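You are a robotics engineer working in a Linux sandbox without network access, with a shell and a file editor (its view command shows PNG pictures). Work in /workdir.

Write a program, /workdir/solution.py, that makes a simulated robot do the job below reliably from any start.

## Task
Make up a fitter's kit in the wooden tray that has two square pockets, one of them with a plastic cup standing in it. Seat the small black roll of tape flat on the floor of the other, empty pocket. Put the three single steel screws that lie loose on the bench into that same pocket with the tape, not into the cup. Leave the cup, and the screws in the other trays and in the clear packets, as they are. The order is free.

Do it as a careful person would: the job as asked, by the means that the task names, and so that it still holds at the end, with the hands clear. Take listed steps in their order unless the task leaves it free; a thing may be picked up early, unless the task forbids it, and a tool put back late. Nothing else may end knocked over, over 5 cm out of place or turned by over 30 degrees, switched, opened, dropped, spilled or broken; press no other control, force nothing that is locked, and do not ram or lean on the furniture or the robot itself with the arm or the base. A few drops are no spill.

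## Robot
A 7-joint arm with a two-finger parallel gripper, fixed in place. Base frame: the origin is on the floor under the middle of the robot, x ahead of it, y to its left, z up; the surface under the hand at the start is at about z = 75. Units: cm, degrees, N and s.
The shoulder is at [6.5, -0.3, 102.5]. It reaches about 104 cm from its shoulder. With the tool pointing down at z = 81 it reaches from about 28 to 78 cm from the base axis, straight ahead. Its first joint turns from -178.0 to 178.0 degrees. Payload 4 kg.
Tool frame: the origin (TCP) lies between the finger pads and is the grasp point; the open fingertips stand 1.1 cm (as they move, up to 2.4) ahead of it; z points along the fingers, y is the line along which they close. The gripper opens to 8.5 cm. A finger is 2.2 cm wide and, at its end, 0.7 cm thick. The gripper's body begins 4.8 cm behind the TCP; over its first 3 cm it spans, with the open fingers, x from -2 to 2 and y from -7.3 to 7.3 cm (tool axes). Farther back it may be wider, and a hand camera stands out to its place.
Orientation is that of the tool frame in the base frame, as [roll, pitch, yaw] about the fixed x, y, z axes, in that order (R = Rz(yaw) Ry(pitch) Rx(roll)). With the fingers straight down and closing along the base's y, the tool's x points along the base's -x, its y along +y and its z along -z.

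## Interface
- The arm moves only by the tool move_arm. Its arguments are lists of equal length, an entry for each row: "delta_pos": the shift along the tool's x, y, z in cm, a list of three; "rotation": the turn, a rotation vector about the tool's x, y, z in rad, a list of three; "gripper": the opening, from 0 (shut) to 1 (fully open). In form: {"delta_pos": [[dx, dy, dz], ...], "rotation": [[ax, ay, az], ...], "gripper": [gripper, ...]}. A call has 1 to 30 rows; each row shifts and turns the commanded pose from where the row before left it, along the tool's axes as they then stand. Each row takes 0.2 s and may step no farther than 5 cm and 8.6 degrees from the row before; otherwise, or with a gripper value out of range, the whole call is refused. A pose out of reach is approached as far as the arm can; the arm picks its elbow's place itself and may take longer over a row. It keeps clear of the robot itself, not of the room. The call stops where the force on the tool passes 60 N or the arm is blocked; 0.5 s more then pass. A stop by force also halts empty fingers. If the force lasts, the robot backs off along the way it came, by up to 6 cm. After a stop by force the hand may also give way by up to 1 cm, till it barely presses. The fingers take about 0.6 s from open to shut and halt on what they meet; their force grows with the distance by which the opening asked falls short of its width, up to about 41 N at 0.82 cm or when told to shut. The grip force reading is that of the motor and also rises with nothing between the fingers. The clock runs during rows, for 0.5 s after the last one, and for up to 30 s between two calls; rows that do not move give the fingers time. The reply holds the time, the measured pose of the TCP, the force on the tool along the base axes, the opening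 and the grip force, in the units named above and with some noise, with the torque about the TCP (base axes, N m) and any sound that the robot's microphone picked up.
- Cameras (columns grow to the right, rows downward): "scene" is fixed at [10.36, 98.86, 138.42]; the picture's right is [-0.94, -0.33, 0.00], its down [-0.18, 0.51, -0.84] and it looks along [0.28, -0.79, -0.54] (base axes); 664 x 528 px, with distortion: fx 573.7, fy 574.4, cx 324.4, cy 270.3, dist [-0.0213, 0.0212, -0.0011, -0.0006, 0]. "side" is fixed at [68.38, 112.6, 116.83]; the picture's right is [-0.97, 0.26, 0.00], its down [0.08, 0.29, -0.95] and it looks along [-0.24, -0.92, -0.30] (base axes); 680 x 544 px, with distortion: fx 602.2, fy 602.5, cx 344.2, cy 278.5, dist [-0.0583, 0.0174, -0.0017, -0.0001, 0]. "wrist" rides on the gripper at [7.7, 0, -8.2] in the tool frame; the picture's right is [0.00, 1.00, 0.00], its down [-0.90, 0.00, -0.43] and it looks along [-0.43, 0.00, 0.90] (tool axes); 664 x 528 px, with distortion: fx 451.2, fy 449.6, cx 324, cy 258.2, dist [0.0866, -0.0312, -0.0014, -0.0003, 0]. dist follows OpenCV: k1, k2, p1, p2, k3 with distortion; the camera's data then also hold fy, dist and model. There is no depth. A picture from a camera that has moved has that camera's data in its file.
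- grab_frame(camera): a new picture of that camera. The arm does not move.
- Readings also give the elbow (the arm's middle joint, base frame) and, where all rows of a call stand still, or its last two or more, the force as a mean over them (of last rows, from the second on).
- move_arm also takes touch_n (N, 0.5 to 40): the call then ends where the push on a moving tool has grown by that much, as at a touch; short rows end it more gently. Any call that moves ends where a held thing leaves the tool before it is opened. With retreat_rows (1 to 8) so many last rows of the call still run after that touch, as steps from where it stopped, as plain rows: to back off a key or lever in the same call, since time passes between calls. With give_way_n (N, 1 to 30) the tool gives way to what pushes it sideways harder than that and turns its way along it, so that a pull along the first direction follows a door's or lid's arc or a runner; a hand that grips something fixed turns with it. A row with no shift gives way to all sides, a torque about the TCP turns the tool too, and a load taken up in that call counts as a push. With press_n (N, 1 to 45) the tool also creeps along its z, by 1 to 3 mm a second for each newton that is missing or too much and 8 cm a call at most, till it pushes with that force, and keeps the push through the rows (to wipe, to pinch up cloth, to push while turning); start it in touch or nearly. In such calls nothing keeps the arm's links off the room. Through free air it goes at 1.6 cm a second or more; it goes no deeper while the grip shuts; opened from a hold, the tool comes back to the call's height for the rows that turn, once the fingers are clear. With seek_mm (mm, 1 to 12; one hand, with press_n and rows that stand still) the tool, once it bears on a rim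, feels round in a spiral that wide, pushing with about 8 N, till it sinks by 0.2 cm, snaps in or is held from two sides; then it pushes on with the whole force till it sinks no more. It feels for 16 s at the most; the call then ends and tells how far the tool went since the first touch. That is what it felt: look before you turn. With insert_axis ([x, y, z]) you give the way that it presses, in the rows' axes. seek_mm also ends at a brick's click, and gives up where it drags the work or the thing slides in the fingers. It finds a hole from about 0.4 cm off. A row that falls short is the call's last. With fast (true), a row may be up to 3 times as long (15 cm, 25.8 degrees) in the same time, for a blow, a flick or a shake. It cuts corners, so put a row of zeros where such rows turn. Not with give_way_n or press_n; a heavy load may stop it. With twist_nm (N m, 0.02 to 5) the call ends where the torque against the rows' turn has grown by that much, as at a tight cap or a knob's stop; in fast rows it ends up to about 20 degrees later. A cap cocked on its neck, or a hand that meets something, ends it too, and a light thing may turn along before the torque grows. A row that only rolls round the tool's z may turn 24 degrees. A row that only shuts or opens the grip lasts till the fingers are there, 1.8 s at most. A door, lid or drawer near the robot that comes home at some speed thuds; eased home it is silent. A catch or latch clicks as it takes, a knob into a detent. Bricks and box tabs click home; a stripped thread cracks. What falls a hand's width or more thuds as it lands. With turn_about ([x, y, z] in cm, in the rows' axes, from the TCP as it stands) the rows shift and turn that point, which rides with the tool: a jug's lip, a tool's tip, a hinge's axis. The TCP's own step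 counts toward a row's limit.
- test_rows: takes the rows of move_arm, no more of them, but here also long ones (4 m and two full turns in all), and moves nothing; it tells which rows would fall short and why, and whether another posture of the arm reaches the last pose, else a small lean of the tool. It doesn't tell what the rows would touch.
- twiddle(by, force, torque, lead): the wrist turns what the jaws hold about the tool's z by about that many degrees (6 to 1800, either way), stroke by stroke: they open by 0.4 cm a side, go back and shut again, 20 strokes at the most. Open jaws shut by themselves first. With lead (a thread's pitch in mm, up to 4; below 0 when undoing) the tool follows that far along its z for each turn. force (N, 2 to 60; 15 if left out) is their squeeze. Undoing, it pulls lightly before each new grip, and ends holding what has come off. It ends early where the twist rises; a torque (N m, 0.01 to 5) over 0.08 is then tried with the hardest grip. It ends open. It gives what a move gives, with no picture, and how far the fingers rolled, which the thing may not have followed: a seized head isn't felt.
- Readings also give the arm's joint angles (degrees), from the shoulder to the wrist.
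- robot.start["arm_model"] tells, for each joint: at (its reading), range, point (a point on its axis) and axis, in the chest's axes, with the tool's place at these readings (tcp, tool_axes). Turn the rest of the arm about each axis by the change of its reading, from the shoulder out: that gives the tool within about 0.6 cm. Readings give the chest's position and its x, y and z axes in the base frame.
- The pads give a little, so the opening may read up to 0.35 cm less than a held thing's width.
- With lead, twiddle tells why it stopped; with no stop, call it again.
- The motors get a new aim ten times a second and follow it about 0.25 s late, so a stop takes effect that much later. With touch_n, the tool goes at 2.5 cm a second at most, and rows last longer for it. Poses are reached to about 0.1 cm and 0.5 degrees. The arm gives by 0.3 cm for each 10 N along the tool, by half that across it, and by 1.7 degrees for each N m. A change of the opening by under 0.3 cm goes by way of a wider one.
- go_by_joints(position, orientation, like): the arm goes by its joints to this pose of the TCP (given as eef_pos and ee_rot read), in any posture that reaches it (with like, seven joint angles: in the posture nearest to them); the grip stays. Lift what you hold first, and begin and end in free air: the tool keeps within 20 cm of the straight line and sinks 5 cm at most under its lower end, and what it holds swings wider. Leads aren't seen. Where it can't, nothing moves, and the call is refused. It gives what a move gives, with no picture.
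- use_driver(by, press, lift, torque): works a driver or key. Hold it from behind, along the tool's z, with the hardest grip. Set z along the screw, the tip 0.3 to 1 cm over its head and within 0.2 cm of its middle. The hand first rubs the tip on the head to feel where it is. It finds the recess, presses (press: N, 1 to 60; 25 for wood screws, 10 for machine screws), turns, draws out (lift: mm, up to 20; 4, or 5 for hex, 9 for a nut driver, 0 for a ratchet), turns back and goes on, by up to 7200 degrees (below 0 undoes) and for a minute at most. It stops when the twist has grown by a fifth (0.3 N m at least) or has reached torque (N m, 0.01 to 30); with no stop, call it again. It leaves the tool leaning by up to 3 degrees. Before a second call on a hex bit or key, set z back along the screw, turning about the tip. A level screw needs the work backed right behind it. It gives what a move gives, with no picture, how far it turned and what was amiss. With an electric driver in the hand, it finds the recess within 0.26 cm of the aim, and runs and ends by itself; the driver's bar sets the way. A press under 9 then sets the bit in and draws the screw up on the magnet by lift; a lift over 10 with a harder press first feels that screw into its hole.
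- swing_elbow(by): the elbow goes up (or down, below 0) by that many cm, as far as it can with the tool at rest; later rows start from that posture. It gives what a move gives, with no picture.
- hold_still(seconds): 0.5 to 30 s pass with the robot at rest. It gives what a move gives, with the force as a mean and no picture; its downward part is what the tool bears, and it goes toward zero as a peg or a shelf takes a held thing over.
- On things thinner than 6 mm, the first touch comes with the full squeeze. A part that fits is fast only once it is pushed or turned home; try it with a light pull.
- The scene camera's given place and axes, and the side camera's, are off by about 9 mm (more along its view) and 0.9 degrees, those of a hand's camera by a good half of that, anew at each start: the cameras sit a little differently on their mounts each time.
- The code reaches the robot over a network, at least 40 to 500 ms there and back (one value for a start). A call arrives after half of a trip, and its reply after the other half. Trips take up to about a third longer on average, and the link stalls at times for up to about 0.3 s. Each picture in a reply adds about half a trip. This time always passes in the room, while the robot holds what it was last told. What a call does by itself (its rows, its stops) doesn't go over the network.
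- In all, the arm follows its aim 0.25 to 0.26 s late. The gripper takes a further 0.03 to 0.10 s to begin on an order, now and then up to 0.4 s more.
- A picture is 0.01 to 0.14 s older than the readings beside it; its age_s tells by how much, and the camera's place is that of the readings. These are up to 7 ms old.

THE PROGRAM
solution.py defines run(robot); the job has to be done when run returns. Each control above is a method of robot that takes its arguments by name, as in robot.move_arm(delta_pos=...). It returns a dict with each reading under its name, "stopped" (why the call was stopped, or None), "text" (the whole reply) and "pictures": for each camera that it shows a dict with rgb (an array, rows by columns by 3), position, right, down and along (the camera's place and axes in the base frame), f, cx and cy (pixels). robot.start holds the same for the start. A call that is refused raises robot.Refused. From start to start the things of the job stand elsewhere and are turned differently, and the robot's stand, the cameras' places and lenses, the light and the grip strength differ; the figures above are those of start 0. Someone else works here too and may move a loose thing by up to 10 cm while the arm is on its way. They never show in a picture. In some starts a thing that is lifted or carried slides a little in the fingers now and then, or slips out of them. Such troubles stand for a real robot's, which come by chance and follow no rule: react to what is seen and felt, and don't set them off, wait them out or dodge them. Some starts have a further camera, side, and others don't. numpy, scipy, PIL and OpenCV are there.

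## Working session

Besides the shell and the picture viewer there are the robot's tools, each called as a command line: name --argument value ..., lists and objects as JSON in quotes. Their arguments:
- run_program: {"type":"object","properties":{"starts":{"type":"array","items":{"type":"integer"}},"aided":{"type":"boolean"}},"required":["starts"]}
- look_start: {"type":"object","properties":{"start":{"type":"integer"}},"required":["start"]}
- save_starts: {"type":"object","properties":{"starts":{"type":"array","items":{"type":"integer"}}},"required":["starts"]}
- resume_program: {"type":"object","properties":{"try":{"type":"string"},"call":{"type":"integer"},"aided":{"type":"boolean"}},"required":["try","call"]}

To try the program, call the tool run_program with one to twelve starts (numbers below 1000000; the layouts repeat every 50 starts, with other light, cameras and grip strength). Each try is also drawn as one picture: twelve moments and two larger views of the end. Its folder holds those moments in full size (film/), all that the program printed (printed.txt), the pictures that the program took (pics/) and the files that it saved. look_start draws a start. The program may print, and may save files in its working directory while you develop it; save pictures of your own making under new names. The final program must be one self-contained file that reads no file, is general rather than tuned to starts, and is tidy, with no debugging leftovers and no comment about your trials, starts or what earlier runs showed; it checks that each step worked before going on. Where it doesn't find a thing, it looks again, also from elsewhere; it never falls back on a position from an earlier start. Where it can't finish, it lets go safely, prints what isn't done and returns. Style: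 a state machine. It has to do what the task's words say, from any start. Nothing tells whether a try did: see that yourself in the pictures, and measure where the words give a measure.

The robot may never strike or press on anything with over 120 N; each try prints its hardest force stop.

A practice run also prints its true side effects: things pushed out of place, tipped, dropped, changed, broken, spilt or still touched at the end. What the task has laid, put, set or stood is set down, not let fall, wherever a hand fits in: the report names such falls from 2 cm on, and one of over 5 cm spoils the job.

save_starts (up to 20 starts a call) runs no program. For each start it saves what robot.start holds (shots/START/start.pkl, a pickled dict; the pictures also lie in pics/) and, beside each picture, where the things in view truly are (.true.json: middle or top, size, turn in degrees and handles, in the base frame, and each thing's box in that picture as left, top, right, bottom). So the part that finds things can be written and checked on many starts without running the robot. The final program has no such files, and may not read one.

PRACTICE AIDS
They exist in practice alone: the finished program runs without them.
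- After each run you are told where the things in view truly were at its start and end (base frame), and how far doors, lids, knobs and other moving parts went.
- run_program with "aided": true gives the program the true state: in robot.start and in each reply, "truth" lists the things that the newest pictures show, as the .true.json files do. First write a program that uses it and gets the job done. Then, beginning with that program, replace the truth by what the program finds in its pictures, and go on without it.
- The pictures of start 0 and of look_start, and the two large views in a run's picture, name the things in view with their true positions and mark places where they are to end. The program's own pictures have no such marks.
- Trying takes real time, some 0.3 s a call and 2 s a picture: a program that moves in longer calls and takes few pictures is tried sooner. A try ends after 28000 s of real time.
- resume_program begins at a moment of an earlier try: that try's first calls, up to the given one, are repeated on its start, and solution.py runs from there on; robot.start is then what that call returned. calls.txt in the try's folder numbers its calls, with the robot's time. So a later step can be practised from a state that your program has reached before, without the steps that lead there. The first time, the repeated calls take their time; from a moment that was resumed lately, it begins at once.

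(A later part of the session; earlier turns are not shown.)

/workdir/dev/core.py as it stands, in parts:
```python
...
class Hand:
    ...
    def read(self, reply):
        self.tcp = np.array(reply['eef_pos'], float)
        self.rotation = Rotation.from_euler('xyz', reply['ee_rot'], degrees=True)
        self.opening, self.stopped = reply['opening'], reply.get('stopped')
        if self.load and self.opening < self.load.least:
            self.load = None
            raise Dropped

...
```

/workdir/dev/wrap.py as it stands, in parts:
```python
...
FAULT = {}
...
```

View /tmp/seq.png

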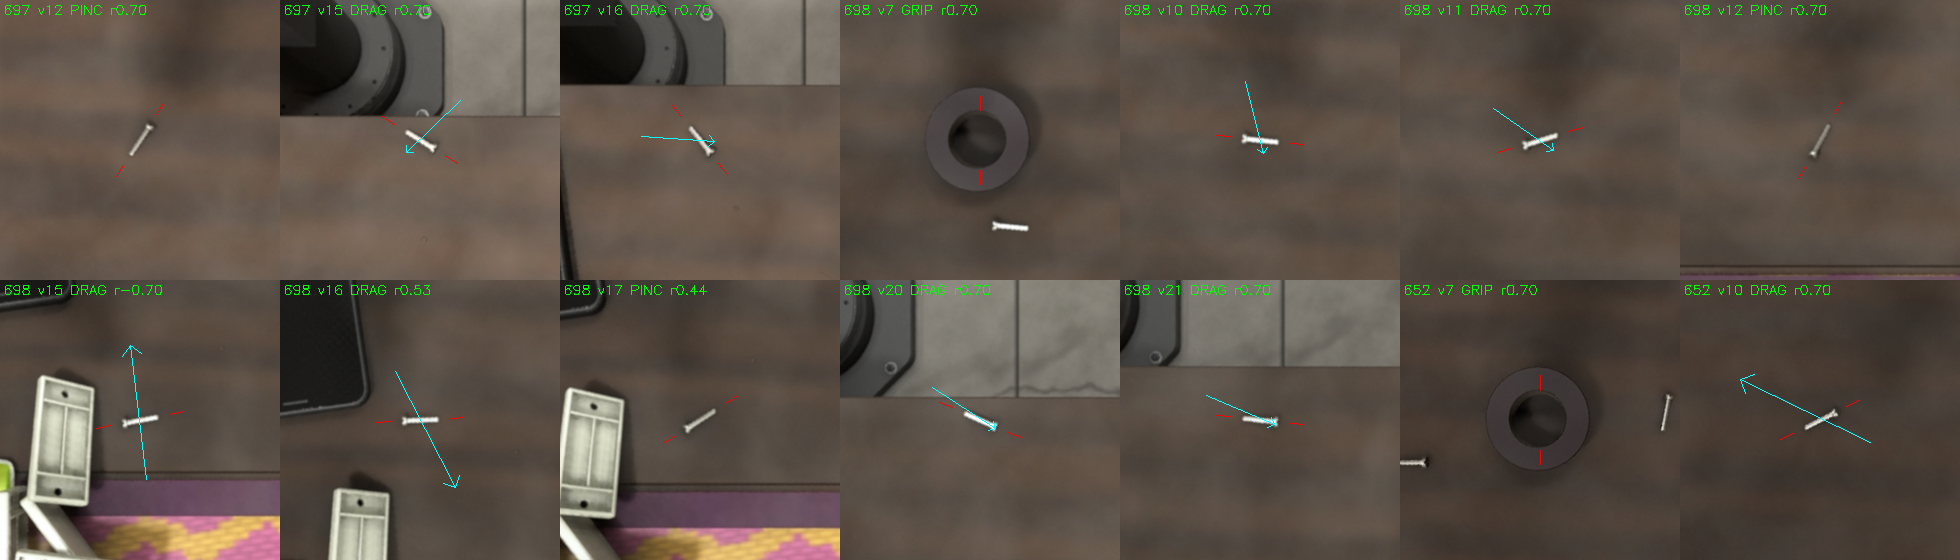

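```bash
cd /workdir; grep "press_n.*stopped" runs/042_start652/trace.txt | cut -c1-220; grep -B2 -A6 "press_n.*stopped" runs/042_start652/trace.txt | cut -c1-110; cat > dev/t_slide.py <<'EOF'
import glob,re,numpy as np
rows=[]
for f in sorted(glob.glob('/workdir/runs/*/trace.txt')):
    if f.split('/')[3]<'020': continue
    T=open(f).read(); P=open(f.replace('trace','printed')).read()
    faults=[complex(float(a),float(b)) for a,b in re.findall(r'(?:FAULT@|PLANT)\(([\d.-]+),([\d.-]+)\)',P)]
    for m in re.finditer(r'PINCH_SCREW[^\n]*\n((?:   t[^\n]*\n)+)CARRY(.*?)\n(CHECK_POCKET|AFTER_DROP|CHOOSE|SURVEY|FINISH)',T,re.S):
        if m[3] in('CHOOSE','SURVEY'): continue
        get=lambda s:[(complex(float(x),float(y)),float(z),float(o),int(F)) for x,y,z,o,F in re.findall(r'tip \[ *([\d.-]+) +([\d.-]+) +([\d.-]+) *\].*?open ([\d.]+)/(\d+)N',s)]
        a,b=get(m[1]),get(m[2]); drop=m[3]=='AFTER_DROP'
        if drop and any(abs(b[-1][0]-q)<1.5 for q in faults): continue
        o=[x[2] for x in a[-2:]+b if x[2]<2.1]
        rows.append((f.split('/')[3],drop,o,b[-1]))
print(len(rows),'carries',sum(r[1] for r in rows),'drops')
for run,drop,o,last in rows:
    held=o[:-1] if drop else o
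    if drop or held[0]-min(held)>0.035: print(run,'DROP' if drop else 'ok  ',o,np.round(last[0]),last[1])
print(np.percentile([r[2][0] for r in rows],[1,10,50,90,99]))
EOF
python3 dev/t_slide.py
```

```text
   t118 tip [40.72 74.19 75.6 ] err 1.92 F [-0.7, -0.1, 1.9] open 0.00/27N j [67 63  4 63 -9 20  6] {'press_n': 2, 'touch_n': 12} stopped in row 16: the force on the tool changed b
   t111 tip [43.85 80.79 76.76] err 0.19 F [0.0, 0.3, 0.0] open 0.00/26N j [ 66  75   7  31 -10  41   4] {'tou
   t114 tip [43.88 80.69 75.57] err 0.50 F [-0.6, -0.3, 1.0] open 0.00/27N j [67 76  8 31 -9 40  3] {'touch_n'
   t118 tip [40.72 74.19 75.6 ] err 1.92 F [-0.7, -0.1, 1.9] open 0.00/27N j [67 63  4 63 -9 20  6] {'press_n'
   t119 tip [41.07 74.7  77.57] err 0.12 F [-0.8, -0.7, -0.9] open 0.00/26N j [67 63  5 58 -9 26  6]  
INSPECT misses 0 drags 1 balks 0 searches 0 in 0
   t121 tip [40.93 74.68 85.49] err 0.17 F [0.0, 0.1, -0.5] open 0.00/27N j [67 57  6 56 -8 35  5]  
   t122 tip [38.59 69.13 87.18] err 0.15 F [-0.5, 1.0, -0.2] open 8.51/0N j [67 56  7 49 -7 55  3]  
   view 11
  target (39.57,75.55) 133 s0.44 
282 carries 7 drops
020_start200 DROP [1.81, 1.81, 1.81, 1.81, 1.74, 1.74, 1.74, 1.56] (84+13j) 76.42
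020_start200 ok   [1.8, 1.8, 1.8, 1.74, 1.74, 1.74, 1.74, 1.74] (84+13j) 82.9
020_start209 ok   [1.82, 1.82, 1.82, 1.75, 1.75, 1.75, 1.75, 1.75] (84+13j) 82.77
021_start210 ok   [1.81, 1.81, 1.81, 1.81, 1.81, 1.77, 1.77, 1.77] (89+8j) 83.02
021_start210 ok   [1.81, 1.81, 1.81, 1.81, 1.81, 1.81, 1.76, 1.76, 1.76, 1.76, 1.76, 1.76, 2.09] (89+9j) 82.91
021_start218 ok   [1.82, 1.82, 1.82, 1.82, 1.82, 1.82, 1.75, 1.75, 1.97] (89+14j) 82.87
022_start261 ok   [1.8, 1.8, 1.8, 1.8, 1.8, 1.8, 1.8, 1.74] (84+8j) 82.83
023_start264 ok   [1.82, 1.82, 1.82, 1.82, 1.77, 1.77, 1.77, 1.77, 1.77, 1.77] (89+8j) 82.91
024_start305 ok   [1.83, 1.83, 1.83, 1.83, 1.75, 1.75, 1.75, 1.75] (89+13j) 82.89
024_start305 ok   [1.78, 1.78, 1.78, 1.78, 1.78, 1.78, 1.78, 1.74, 2.0] (89+13j) 82.84
024_start316 ok   [1.81, 1.81, 1.81, 1.81, 1.81, 1.77, 1.77, 1.77] (84+8j) 82.75
024_start316 DROP [1.82, 1.82, 1.82, 1.82, 1.51] (68+16j) 82.89
024_start319 ok   [1.8, 1.8, 1.8, 1.8, 1.8, 1.8, 1.74, 1.74] (84+13j) 82.9
025_start350 ok   [1.76, 1.76, 1.76, 1.76, 1.76, 1.76, 1.71, 1.76] (84+13j) 82.88
025_start357 DROP [1.79, 1.79, 1.79, 1.79, 1.79, 1.79, 1.73, 1.55] (83+13j) 79.38
025_start366 DROP [1.8, 1.8, 1.8, 1.8, 1.8, 1.8, 1.9, 1.59] (84+8j) 80.01
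025_start366 ok   [1.79, 1.79, 1.79, 1.79, 1.79, 1.74, 1.74, 1.74] (84+8j) 82.86
026_start368 DROP [1.82, 1.82, 1.82, 1.82, 1.63] (73+17j) 82.6
027_start409 ok   [1.79, 1.79, 1.79, 1.79, 1.79, 1.79, 1.79, 1.75] (84+13j) 82.86
032_start198 ok   [1.81, 1.81, 1.81, 1.75, 1.75, 1.75, 1.75, 1.75] (84+13j) 82.58
032_start198 ok   [1.8, 1.8, 1.8, 1.8, 1.8, 1.8, 1.8, 1.75] (84+13j) 82.79
032_start98 ok   [1.81, 1.81, 1.81, 1.81, 1.81, 1.81, 1.75, 1.75] (84+13j) 82.86
032_start98 ok   [1.8, 1.8, 1.8, 1.76, 1.76, 1.76, 1.76, 1.76] (84+13j) 82.96
033_start526 ok   [1.79, 1.79, 1.79, 1.79, 1.79, 1.79, 1.73, 1.73] (84+8j) 82.88
033_start537 ok   [1.8, 1.8, 1.8, 1.74, 1.74, 1.74, 1.74, 1.74] (84+13j) 82.8
034_start522 ok   [1.8, 1.8, 1.8, 1.8, 1.76, 1.76, 1.76, 1.76] (84+13j) 82.8
034_start526 ok   [1.8, 1.8, 1.8, 1.75, 1.75, 1.75, 1.75, 1.75] (84+8j) 83.09
034_start526 ok   [1.81, 1.77, 1.77, 1.77, 1.77, 1.77, 1.77, 1.77] (84+8j) 82.96
035_start558 ok   [1.82, 1.82, 1.82, 1.74, 1.74, 1.74, 1.74, 1.74] (84+18j) 83.01
036_start565 ok   [1.83, 1.83, 1.83, 1.83, 1.76, 1.76, 1.76, 1.76] (84+13j) 82.93
036_start567 ok   [1.79, 1.79, 1.79, 1.75, 1.75, 1.75, 1.75, 1.75] (84+13j) 82.77
037_start581 ok   [1.79, 1.79, 1.79, 1.79, 1.79, 1.79, 1.74, 1.74] (84+18j) 82.76
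037_start583 DROP [1.81, 1.81, 1.81, 1.81, 1.73, 1.61] (70+10j) 83.79
037_start588 ok   [1.81, 1.81, 1.81, 1.81, 1.81, 1.81, 1.77, 1.77] (85+13j) 82.68
037_start588 ok   [1.8, 1.8, 1.8, 1.8, 1.8, 1.8, 1.75, 1.75] (84+13j) 82.71
037_start593 ok   [1.82, 1.82, 1.82, 1.82, 1.82, 1.82, 1.76, 1.76] (84+13j) 82.78
042_start697 DROP [1.83, 1.83, 1.83, 1.83, 1.74, 1.74, 1.63] (80+7j) 80.11
[1.76 1.78 1.8  1.82 1.83]
```

```bash
cd /workdir; ls; ls dev; md5sum dev/core.py solution.py; wc dev/core.py
```

```text
dev
pics
runs
shots
solution.py
start0
tmp
aided.py
aided_drop.py
base.py
build.sh
core.py
core_v2.py
core_v3.py
data.py
ed.py
final_89f7bea1.py
final_8d07a1cd.py
lib.py
logs.py
mont.py
pk.py
pk2.py
pk3.py
plain.py
see.py
show.py
t_bare.py
t_cal.py
t_cal2.py
t_cal3.py
t_cal4.py
t_cal5.py
t_cal6.py
t_cnt.py
t_core.py
t_det.py
t_det2.py
t_det3.py
t_det4.py
t_det5.py
t_lanes.py
t_mask.py
t_mat.py
t_own.py
t_raw.py
t_rel2.py
t_relief.py
t_room.py
t_side.py
t_slide.py
t_thr.py
t_tray0.py
t_tray1.py
tr.sh
v_edge.py
v_obs.py
v_plant.py
v_room.py
v_seq.py
vis.py
wrap.py
e75b0262db9de1b0c042c6785166b512  dev/core.py
c6d2766e7f2305183aa3d6c82b0dc998  solution.py
 1023  6017 51039 dev/core.py
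```

```bash
cd /workdir; sed -n 1,520p dev/core.py
```

```text
"""Make up a fitter's kit: the roll of tape and the three loose screws go into the tray's empty pocket.

The job is a state machine (class Job): each state is a method that returns the next one.
Units are cm, degrees and N. A place on the bench is a complex number, x + iy in the base frame.
Heights are counted from the level, the top of the mat that covers most of the bench.
"""
from collections import namedtuple
from itertools import combinations

import cv2
import numpy as np
from scipy.ndimage import map_coordinates, maximum_filter
from scipy.optimize import least_squares, minimize
from scipy.signal import fftconvolve
from scipy.spatial.transform import Rotation, Slerp

# The robot.
BASE_AXIS = 6 + 0j
SHOULDER_HEIGHT = 102.5
WRIST_TO_TCP = 30.95
SHORTEST_STRETCH, LONGEST_STRETCH = 27.0, 71.4
NEAREST_RADIUS = 26.0
SHUT, FULL_OPENING = 0.1, 8.5
FINGER_HALF_WIDTH = 1.1
LEAST_ROOM, AMPLE_ROOM = 0.2, 0.7
UP = np.array([0.0, 0.0, 1.0])

# The things.
ROUGH_LEVEL = 75.2
FRONT_STRIP = 32.0      # the bench's front edge lies somewhere short of this x
SCREW_COUNT = 3
TAPE_RADIUS, HOLE_RADIUS, TAPE_HEIGHT = 2.4, 1.33, 1.8
POCKET_HALF, WALL, TRAY_BACK = 4.33, 0.78, 13.0
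FLOOR_HEIGHT, RIM_HEIGHT = 0.5, 5.5
CUP_RADIUS, CUP_HEIGHT = 3.1, 8.0

# Heights of the fingertips.
HOVER_HEIGHT, CARRY_HEIGHT, AIM_HEIGHT, LOOK_HEIGHT = 6.5, 7.6, 10.3, 11.8

# Openings: to go round a thing, to hold it, the least while it is held, the range of a sound grip, and to let it go.
Grip = namedtuple('Grip', 'round hold least sound most release')
TAPE_GRIP = Grip(6.8, 3.8, 4.3, 4.5, 5.2, 5.3)
SCREW_GRIP = Grip(2.9, 1.6, 1.68, 1.755, 1.95, 2.3)

# Stations for the hand's camera: radius, bearing, height, tilt and spin of the tool.
OVERVIEW = [(66, 62, 33, 30, 0), (42, 62, 37, 25, 0), (48, 36, 37, 25, 0), (66, 10, 35, 36, 0)]
SLANTED = [(72, 10, 21, 25, -60), (66, 14, 21, 45, 0), (58, 32, 24, 20, 45)]
FARTHER = [(60, 50, 26, 28, 0), (76, 72, 26, 35, 0), (55, 88, 33, 25, 0), (36, 52, 24, 10, 0),
           (42, 5, 37, 25, 0), (70, 36, 33, 36, 0), (60, -25, 35, 33, 0)]

Tray = namedtuple('Tray', 'place heading score cup')
Lane = namedtuple('Lane', 'heading length tilt')      # a screw is drawn against the heading
Sighting = namedtuple('Sighting', 'place heading score fresh', defaults=[False])


# ---------------------------------------------------------------- geometry

def turn(degrees):
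    return np.exp(1j * np.radians(degrees))


def wrap(degrees, span=360):
    return (degrees + span / 2) % span - span / 2


def point(place, z):
    return np.stack([np.real(place), np.imag(place), np.broadcast_to(z, np.shape(place))], -1)


def place_of(p):
    return p[..., 0] + 1j * p[..., 1]


def radius(place):
    return abs(place - BASE_AXIS)


def bearing(place):
    return np.angle(place - BASE_AXIS, deg=True)


def polar(distance, degrees):
    return BASE_AXIS + distance * turn(degrees)


def tip_ahead(opening):
    """How far the fingertips stand ahead of the TCP; they swing on an arc as they shut."""
    return np.sqrt(5.75 ** 2 - (opening / 2 - 0.55) ** 2) - 3.3


def lean(heading, tilt, spin=0):
    """Fingers down and tilted toward the heading; with no spin they shut across that heading."""
    upright = Rotation.from_euler('xyz', [180, 0, heading + spin], degrees=True)
    return Rotation.from_rotvec(np.radians(tilt) * point(turn(heading - 90), 0)) * upright


def tip_pose(place, z, rotation, opening):
    """The pose of the TCP that puts the middle of the fingertips at this place and height."""
    return point(place, z) - tip_ahead(opening) * rotation.apply(UP), rotation


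def stretch(pose):
    """The distance from the shoulder to the wrist."""
    wrist = pose[0] - WRIST_TO_TCP * pose[1].apply(UP)
    return np.hypot(radius(place_of(wrist)) - 0.5, wrist[2] - SHOULDER_HEIGHT)


def least_tilt(place, z, heading, at_least=0):
    """The smallest tilt toward the heading with which the fingertips get there, or None."""
    for tilt in range(at_least, 48):
        if SHORTEST_STRETCH <= stretch(tip_pose(place, z, lean(heading, tilt), 1.8)) <= LONGEST_STRETCH:
            return tilt
    return None


# ---------------------------------------------------------------- pictures

class View:
    """A picture of the hand's camera. The mount is that camera's error: a shift and a rotation vector."""

    def __init__(self, picture, tcp, rotation, opening, mount):
        self.rgb, self.mount = picture['rgb'], mount
        self.lens = np.array([[picture['f'], 0, picture['cx']],
                              [0, picture.get('fy', picture['f']), picture['cy']], [0, 0, 1.0]])
        self.distortion = np.array(picture.get('dist', np.zeros(5)), float)
        self.origin = np.array(picture['position'], float)
        self.axes = Rotation.from_matrix(np.array([picture[k] for k in ('right', 'down', 'along')]).T).as_matrix()
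        end, inner = tip_ahead(opening) + 0.1, opening / 2 - 0.1
        pad = [(1.25, inner + y, z) for y, z in ((0, end), (0.95, end), (2, end - 2.6), (2.3, -4.8), (0, -4.8))]
        links = [(2, inner + y, z) for y in (0.3, 4.6) for z in (end - 4.6, -4.8)]
        self.fingers = [tcp + rotation.apply([(k * x, side * y, z) for x, y, z in part for k in (-1, 1)])
                        for part in (pad, links) for side in (-1, 1)]

    def camera(self):
        return (self.origin + self.axes @ self.mount[:3],
                self.axes @ Rotation.from_rotvec(self.mount[3:]).as_matrix())

    def rays(self, pixels):
        xy = cv2.undistortPoints(np.array(pixels, float).reshape(-1, 1, 2), self.lens, self.distortion)[:, 0]
        return np.c_[xy, np.ones(len(xy))]

    def land(self, rays, z):
        """Where these rays of the camera meet the level plane z."""
        origin, axes = self.camera()
        rays = rays @ axes.T
        return place_of(origin + rays * (z - origin[2]) / np.minimum(rays[:, 2:], -0.5))

    def project(self, points):
        origin, axes = self.camera()
        local = (points - origin) @ axes
        x, y = (local[..., k] / np.maximum(local[..., 2], 0.1) for k in (0, 1))
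        r2 = np.minimum(x * x + y * y, 1.5)
        k1, k2, p1, p2, k3 = self.distortion
        gain = 1 + r2 * (k1 + r2 * (k2 + r2 * k3))
        u = x * gain + 2 * p1 * x * y + p2 * (r2 + 2 * x * x)
        v = y * gain + 2 * p2 * x * y + p1 * (r2 + 2 * y * y)
        return np.stack([u, v], -1) * self.lens.diagonal()[:2] + self.lens[:2, 2]

    def unhidden(self):
        """The pixels that the fingers don't cover."""
        mask = np.ones(self.rgb.shape[:2], np.uint8)
        for part in self.fingers:
            cv2.fillConvexPoly(mask, cv2.convexHull(self.project(part).astype(np.int32)), 0)
        return mask

    def bounds(self, z):
        rows, columns = self.rgb.shape[:2]
        corners = self.land(self.rays([(0, 0), (columns, 0), (0, rows), (columns, rows)]), z)
        return complex(corners.real.min(), corners.imag.min()), complex(corners.real.max(), corners.imag.max())


def around(place, half):
    return place - half * (1 + 1j), place + half * (1 + 1j)


class Plan:
    """A view laid flat on the level plane z, with so many pixels to the cm; in a tray's frame if one is given."""

    def __init__(self, view, z, scale, bounds=None, frame=None):
        low, high = bounds or view.bounds(z)
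        self.scale = scale
        xs, ys = np.arange(low.real, high.real, 1 / scale), np.arange(low.imag, high.imag, 1 / scale)
        self.places = xs[:, None] + 1j * ys
        places = frame.place + self.places * turn(frame.heading) if frame else self.places
        pixels = view.project(point(places, z)).astype(np.float32)
        self.rgb = cv2.remap(view.rgb, pixels, None, cv2.INTER_LINEAR, borderMode=cv2.BORDER_REPLICATE)
        self.seen = cv2.remap(view.unhidden(), pixels, None, cv2.INTER_NEAREST)

    def tones(self, blur):
        """Colours on a log scale, so that differences don't depend on the light."""
        return np.log(cv2.GaussianBlur(self.rgb.astype(np.float32), (0, 0), blur * self.scale) + 20)

    def ground(self):
        """The tones with all that is as thin as a screw left out."""
        return np.log(cv2.medianBlur(self.rgb, int(1.3 * self.scale) | 1) + np.float32(20))

    def edges(self, power, blur, faint):
        """Directions of the edges as complex numbers: signed with power 1, regardless of sign with power 2."""
        dx, dy = np.gradient(self.tones(blur), 1 / self.scale, axis=(0, 1))
        slope = (dx + 1j * dy) ** power
        return slope.mean(2) / (np.abs(slope).mean(2) + faint ** power) * self.seen

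    def sample(self, field, places):
        index = (places - self.places[0, 0]) * self.scale
        return map_coordinates(field, [index.real, index.imag], order=1)

    def sweep(self, field, offsets, weights=1.0):
        """For every place, the weighted mean of the field at these offsets from it."""
        half = int(np.abs(offsets).max() * self.scale) + 2
        kernel = np.zeros((2 * half + 1, 2 * half + 1), np.asarray(weights).dtype)
        index = np.rint(half * (1 + 1j) - offsets * self.scale)
        np.add.at(kernel, (index.real.astype(int), index.imag.astype(int)), weights / len(offsets))
        return fftconvolve(field, kernel, 'same').real

    def peaks(self, score, least, apart, most):
        found = np.nonzero((score >= maximum_filter(score, int(apart * self.scale) | 1)) & (score > least))
        return sorted(zip(*found), key=lambda at: -score[at])[:most]


def circle(size):
    return size * turn(np.arange(0, 360, 3.75))


def refine(score, place, heading, step):
    """The nearby place and heading with the best score, and that score."""
    start = np.array([place.real, place.imag, heading])
    options = dict(initial_simplex=np.vstack([start, start + np.diag([step, step, 3])]), xatol=0.01, fatol=1e-4)
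    best = minimize(lambda x: -score(complex(x[0], x[1]), x[2]), start, method='Nelder-Mead', options=options)
    return complex(best.x[0], best.x[1]), best.x[2], -best.fun


def calibrate(views, mount):
    """Set the mount so that a spot seen from several stations lands on one place.

    Returns the level on which those spots lie and how many of them agree.
    """
    sift, features, pairs = cv2.SIFT_create(2500, contrastThreshold=0.02), [], []
    mount[:] = 0
    for view in views:
        keys, looks = sift.detectAndCompute(cv2.cvtColor(view.rgb, cv2.COLOR_RGB2GRAY), view.unhidden())
        if len(keys) < 10:
            continue
        rays = view.rays([key.pt for key in keys])
        for other, other_rays, other_looks in features:
            matches = [a for a, b in cv2.BFMatcher().knnMatch(looks, other_looks, k=2) if a.distance < 0.8 * b.distance]
            mine, theirs = rays[[m.queryIdx for m in matches]], other_rays[[m.trainIdx for m in matches]]
            near = np.abs(view.land(mine, ROUGH_LEVEL) - other.land(theirs, ROUGH_LEVEL)) < 3
            pairs.append((view, mine[near], other, theirs[near]))
        features.append((view, rays, looks))
    if not pairs:
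        return ROUGH_LEVEL, 0

    def gaps(x):
        mount[:], z = x[:6], ROUGH_LEVEL + x[6]
        return np.concatenate([a.land(a_rays, z) - b.land(b_rays, z) for a, a_rays, b, b_rays in pairs])

    x, spread = np.zeros(7), np.array([0.5, 0.5, 0.5, 0.012, 0.012, 0.012, 0.5])
    for scale in (1, 0.5, 0.25, 0.12, 0.06, 0.04, 0.04):
        weights = scale / (scale ** 2 + np.abs(gaps(x)) ** 2)
        x = least_squares(lambda y: np.r_[(gaps(y) * weights).view(float), y / spread], x, x_scale=spread).x
    return ROUGH_LEVEL + x[6], np.sum(np.abs(gaps(x)) < 0.1)


def tray_outline():
    """Points on the edges of the tray's rim, from the empty pocket's middle, with normals toward the pale wood."""
    middle = POCKET_HALF + WALL / 2
    rails = [(-POCKET_HALF + side * middle * 1j, TRAY_BACK + side * middle * 1j) for side in (-1, 1)]
    rails += [(side * middle - POCKET_HALF * 1j, side * middle + POCKET_HALF * 1j) for side in (-1, 1)]
    offsets, normals = [], []
    for a, b in rails:
        line = np.linspace(a, b, int(abs(b - a) * 4))
        for outward in np.array([1j, -1j]) * (b - a) / abs(b - a):
            offsets.append(line + outward * WALL / 2)
            normals.append(np.full(len(line), -outward))
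    return np.concatenate(offsets), np.concatenate(normals)


def fit_tray(view, level, place, heading):
    """Fit the rim near a rough pose, and rate the cup's rim in the pocket behind."""
    offsets, normals = tray_outline()
    plan = Plan(view, level + RIM_HEIGHT, 12, around(place, 16))
    for blur in (0.25, 0.08):
        field = plan.edges(1, blur, 0.55)
        fit = lambda p, h: np.mean(plan.sample(field, p + offsets * turn(h)) / (normals * turn(h))).real
        place, heading, score = refine(fit, place, heading, 0.2)
    score /= max(0.5, plan.sample(plan.seen, place + offsets * turn(heading)).mean())
    behind = place + (POCKET_HALF + WALL + TRAY_BACK) / 2 * turn(heading)
    plan = Plan(view, level + CUP_HEIGHT, 10, around(behind, 5.5))
    cup = plan.sweep(plan.edges(2, 0.1, 0.3), circle(CUP_RADIUS), circle(1) ** -2).max()
    return Tray(place, wrap(heading), score, cup)


def list_trays(view, level, headings):
    """The best fits of the rim in a view, near any of these headings."""
    offsets, normals = tray_outline()
    plan = Plan(view, level + RIM_HEIGHT, 4)
    field = plan.edges(1, 0.2, 0.35)
    scores = np.array([plan.sweep(field, offsets * turn(h), 1 / (normals * turn(h))) for h in headings])
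    return [fit_tray(view, level, plan.places[at], headings[scores.argmax(0)[at]])
            for at in plan.peaks(scores.max(0), 0.2, 3, 3)]


def find_tray(views, level):
    """The empty pocket of the tray that has the cup in its other pocket, or None."""
    found = [tray for view in views for tray in list_trays(view, level, np.arange(0, 360, 4))
             if tray.score > 0.55 and tray.cup > 0.6]
    return max(found, key=lambda tray: tray.score + tray.cup, default=None)


def follow_tray(view, level, tray, turned_by=8):
    """The best fit of the rim at or near a known pose."""
    found = list_trays(view, level, tray.heading + np.arange(-turned_by, turned_by + 1, 4))
    found.append(fit_tray(view, level, tray.place, tray.heading))
    return max(found, key=lambda fit: fit.score - 0.01 * abs(fit.place - tray.place))


def find_tapes(view, z, bounds=None):
    """Rings with the tape's outer and inner edge whose top lies at z, the best first."""
    plan = Plan(view, z, 14, bounds)
    soft, sharp = plan.edges(2, 0.09, 0.11), plan.edges(2, 0.07, 0.45)
    rings, weights = [circle(TAPE_RADIUS), circle(HOLE_RADIUS)], circle(1) ** -2
    score = np.min([plan.sweep(soft, ring, weights) for ring in rings], 0)
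    fit = lambda p, _: sum(np.mean(plan.sample(sharp, p + ring) * weights).real for ring in rings)
    return [Sighting(refine(fit, plan.places[at], 0, 0.1)[0], 0, score[at]) for at in plan.peaks(score, 0.3, 3, 3)]


def steel_map(plan):
    """How much whiter or greyer than its ground each spot is, and how much it differs from it at all."""
    here, ground = plan.tones(0.035), plan.ground()
    whiter = here.min(2) - ground.min(2)
    greyer = np.ptp(ground, axis=2) - np.ptp(here, axis=2)
    unshaded = np.clip(2 - 2 * (ground.max(2) - here.max(2)), 0, 1)
    steel = np.maximum(np.maximum(whiter, 1.2 * greyer * unshaded), 0)
    return steel / (steel + 0.5), np.abs(here - ground).mean(2)


def bare_metal_map(plan):
    """How free of tint each spot is, unless it belongs to the rim of something broad and as white."""
    here, ground = plan.tones(0.035), plan.ground()
    whiteness = ground.min(2) - 2.5 * np.ptp(ground, axis=2)
    beside = cv2.dilate(whiteness, cv2.getStructuringElement(cv2.MORPH_ELLIPSE, (21, 21)))
    return np.clip(2.5 - 5 * np.ptp(here, axis=2), 0, 1) * np.clip(4 * (here.min(2) - beside) - 0.4, 0, 1)


def change_map(plan, earlier):
    """How much each spot stands out from its ground with a colour that an earlier plan doesn't show close to it."""
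    now, before = plan.tones(0.05), earlier.tones(0.05)
    ground = plan.ground()
    before += cv2.GaussianBlur(ground - earlier.ground(), (0, 0), plan.scale)
    change = np.linalg.norm(now - ground, axis=2) * earlier.seen
    for shift in [(a, b) for a in (-3, -1, 0, 1, 3) for b in (-3, -1, 0, 1, 3)]:
        change = np.minimum(change, np.linalg.norm(now - np.roll(before, shift, (0, 1)), axis=2))
    return change / (change + 0.15), change


def find_screws(view, z, bounds=None, earlier=None, lone=True):
    """Bars of a screw's size at the height z, the best first.

    They are told by their steel colour or, given an earlier view from the same station, by being new.
    They must lie clear of other things or, if they need not be lone, look like bare metal, which takes a close view.
    """
    bounds = bounds or view.bounds(z)
    plan = Plan(view, z, 14, bounds)
    signal, clutter = change_map(plan, Plan(earlier, z, 14, bounds)) if earlier else steel_map(plan)
    if not lone:
        signal *= bare_metal_map(plan)
    piece = (np.linspace(-0.27, 0.27, 7)[:, None] + np.array([-0.07j, 0, 0.07j])).ravel()
    thirds = np.array([-0.58, 0, 0.58])
    beside = np.r_[thirds + 0.6j, thirds - 0.6j, -1.4, 1.4]
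    headings, scores = np.arange(0, 180, 12), []
    for heading in headings:
        mean = plan.sweep(signal, piece * turn(heading)).astype(np.float32)
        on, off = ([np.roll(mean, (-round(d.real), -round(d.imag)), (0, 1))
                    for d in offsets * turn(heading) * plan.scale] for offsets in (thirds, beside))
        scores.append((np.min(on, 0) + np.mean(on, 0)) / 2 - np.max(off, 0))
    score = np.max(scores, 0) - 3 * lone * plan.sweep(clutter, np.r_[circle(1.3), circle(1.6), circle(1.9)])
    score *= cv2.erode(plan.seen, np.ones((15, 15), np.uint8))
    best = np.argmax(scores, 0)

    body = (thirds[:, None] + piece).ravel()
    halo = np.r_[body + 0.45j, body - 0.45j, np.tile(np.r_[piece / 2 - 1.12, piece / 2 + 1.12], 2)]
    signal, tone = cv2.GaussianBlur(signal, (0, 0), 0.8), plan.tones(0.1).mean(2)
    mean_of = lambda field, offsets, p, h: plan.sample(field, p + offsets * turn(h)).mean()
    found = []
    for at in plan.peaks(score, 0.02, 1.5, 12):
        place, heading, _ = refine(lambda p, h: mean_of(signal, body, p, h) - mean_of(signal, halo, p, h),
                                   plan.places[at], headings[best[at]], 0.1)
        left, right = (mean_of(tone, body + side, place, heading) for side in (0.7j, -0.7j))
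        on_an_edge = 0.2 * abs(left - right) if lone and not earlier else 0
        found.append(Sighting(place, heading, score[at] - on_an_edge, bool(earlier)))
    return sorted(found, key=lambda screw: -screw.score)


def rate_lanes(view, level, place, lanes):
    """For each lane through the place, how much of it, and of its far end, doesn't look like open ground."""
    plan = Plan(view, level, 8, around(place, max(lane.length for lane in lanes) + 6))
    tones, distance = plan.tones(0.3), np.abs(plan.places - place)
    strange = np.where(plan.seen, np.abs(tones - np.median(tones[distance < 2], 0)).max(2) > 0.45, 0.3)
    strange *= (1 - strange[distance < 4].mean()) ** 3      # colour tells little on patterned ground
    thin = 8.0 * plan.seen * (np.abs(plan.tones(0.06) - plan.ground()).max(2) > 0.2) * (distance > 1.1)

    def rate(lane):
        spots = (np.arange(-lane.length - 2, 4, 0.2)[:, None] + 1j * np.arange(-2.4, 2.5, 0.2)).ravel()
        marks = plan.sample(strange + thin, place + spots * turn(lane.heading))
        return marks.mean() + marks[np.abs(spots + lane.length) < 2.4].mean()

    return np.array([rate(lane) for lane in lanes])


def find_obstacles(view, others, level, place):
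    """Points on the edges of what stands up round a place.

    A spot's height is the one at which the other views show its pattern too.
    """
    plan = Plan(view, level, 8, around(place, 12))
    ground, origin = point(plan.places, level), view.camera()[0]
    upward = (origin - ground) / (origin[2] - level)
    local_mean = lambda field: cv2.GaussianBlur(field, (0, 0), 0.35 * plan.scale)

    def pattern(seer, height):
        pixels = seer.project(ground + height * upward).astype(np.float32)
        tone = np.log(cv2.remap(seer.rgb, pixels, None, cv2.INTER_LINEAR).mean(2, np.float32) + 20)
        detail = cv2.GaussianBlur(tone, (0, 0), 0.7) - local_mean(tone)
        seen = cv2.erode(cv2.remap(seer.unhidden(), pixels, None, cv2.INTER_NEAREST), np.ones((9, 9), np.uint8))
        return detail * seen, np.sqrt(local_mean(detail ** 2) + 1e-3), seen

    def likeness_at(height):
        theirs = [pattern(other, height) for other in others]
        alike = [local_mean(mine * detail) / (contrast * strength) for detail, strength, _ in theirs]
        return np.sum(np.maximum(alike, 0) ** 2, 0) / np.maximum(sum(seen for *_, seen in theirs), 3)

    mine, contrast, _ = pattern(view, 0)
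    heights = np.arange(-0.4, 5.7, 0.2)
    likeness = np.array([likeness_at(height) for height in heights])
    best = heights[likeness.argmax(0)]
    raised = (best > 0.3) & (likeness.max(0) > np.maximum(0.14 + 0.06 * best, likeness[heights < 0.1].max(0) + 0.03))
    on_an_edge = np.hypot(*np.gradient(mine, 1 / plan.scale)) > 0.6
    return (ground + best[..., None] * upward)[raised & on_an_edge]


def finger_room(obstacles, poses, opening):
    """The least gap between the obstacles and the fingers in these poses, leaving out a few stray points."""
    gaps = np.full(len(obstacles), np.inf)
    for tcp, rotation in poses:
        x, y, z = ((obstacles - tcp) @ rotation.as_matrix()).T
        behind = tip_ahead(opening) - z
        outside = opening / 2 + np.interp(behind, [0, 2.6, 4.2, 4.6], [0.75, 1.9, 2, 4.6])
        gaps = np.minimum(gaps, np.max([np.abs(x) - FINGER_HALF_WIDTH, np.abs(y) - outside, -behind], 0))
    return np.sort(np.r_[gaps, [AMPLE_ROOM] * 15])[14]


def new_bar_map(plan, earlier):
    """For every place, how clearly a thin pale bar lies there that an earlier plan doesn't show."""
    disc = cv2.getStructuringElement(cv2.MORPH_ELLIPSE, (9, 9))
    now, before = (cv2.morphologyEx(each.tones(0.04).min(2), cv2.MORPH_TOPHAT, disc) for each in (plan, earlier))
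    gain = np.clip(now - cv2.dilate(before, np.ones((5, 5), np.uint8)), 0, 0.3)
    bar = (np.linspace(-0.6, 0.6, 13)[:, None] + np.array([-0.04j, 0.04j])).ravel()
    return np.max([plan.sweep(gain, bar * turn(heading)) for heading in range(0, 180, 12)], 0)


# ---------------------------------------------------------------- the hand

class Hindered(Exception):
    """A move through free air didn't get where it should."""


class Dropped(Exception):
    """The held thing has left the fingers."""


class Hand:
    def __init__(self, robot):
        self.robot, self.asked, self.load, self.mount = robot, FULL_OPENING, None, np.zeros(6)
        self.read(robot.start)

    def read(self, reply):
        self.tcp = np.array(reply['eef_pos'], float)
        self.rotation = Rotation.from_euler('xyz', reply['ee_rot'], degrees=True)
        self.opening, self.stopped = reply['opening'], reply.get('stopped')
        if self.load and self.opening < self.load.least:
            self.load = None
            raise Dropped

    @property
    def tip(self):
        return self.tcp + tip_ahead(self.opening) * self.rotation.apply(UP)

    def send(self, poses, step, rests=0, **options):
        """Go through these poses in straight lines. At a stop, wait there to feel whether the load is still held."""
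        shifts, turns, tcp, rotation = [], [], self.tcp, self.rotation
        for goal, facing in poses:
            twist = (rotation.inv() * facing).as_rotvec()
            rows = int(max(np.linalg.norm(goal - tcp) / step, np.degrees(np.linalg.norm(twist)) / 8)) + 1
            for _ in range(rows):
                shifts.append(rotation.inv().apply((goal - tcp) / rows).tolist())
                turns.append((twist / rows).tolist())
                rotation = rotation * Rotation.from_rotvec(twist / rows)
            tcp = goal
        shifts, turns = shifts + [[0, 0, 0]] * rests, turns + [[0, 0, 0]] * rests
        for first in range(0, len(shifts), 30):
            part = slice(first, first + 30)
            self.read(self.robot.move_arm(delta_pos=shifts[part], rotation=turns[part],
                                          gripper=[self.asked / FULL_OPENING] * len(shifts[part]), **options))
            if self.stopped:
                if self.load:
                    self.read(dict(self.robot.hold_still(seconds=0.5), stopped=self.stopped))
                break

    def move(self, *poses, step=4.0):
        """Go through free air and check the arrival."""
        for _ in range(3):
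            self.send(poses, step)
            if np.linalg.norm(self.tcp - poses[-1][0]) < 0.8:
                return
            poses = poses[np.argmin([np.linalg.norm(self.tcp - pose[0]) for pose in poses]):]
            if self.stopped and 'left the tool' not in self.stopped:
                break
        raise Hindered

    def feel(self, pose, step):
```

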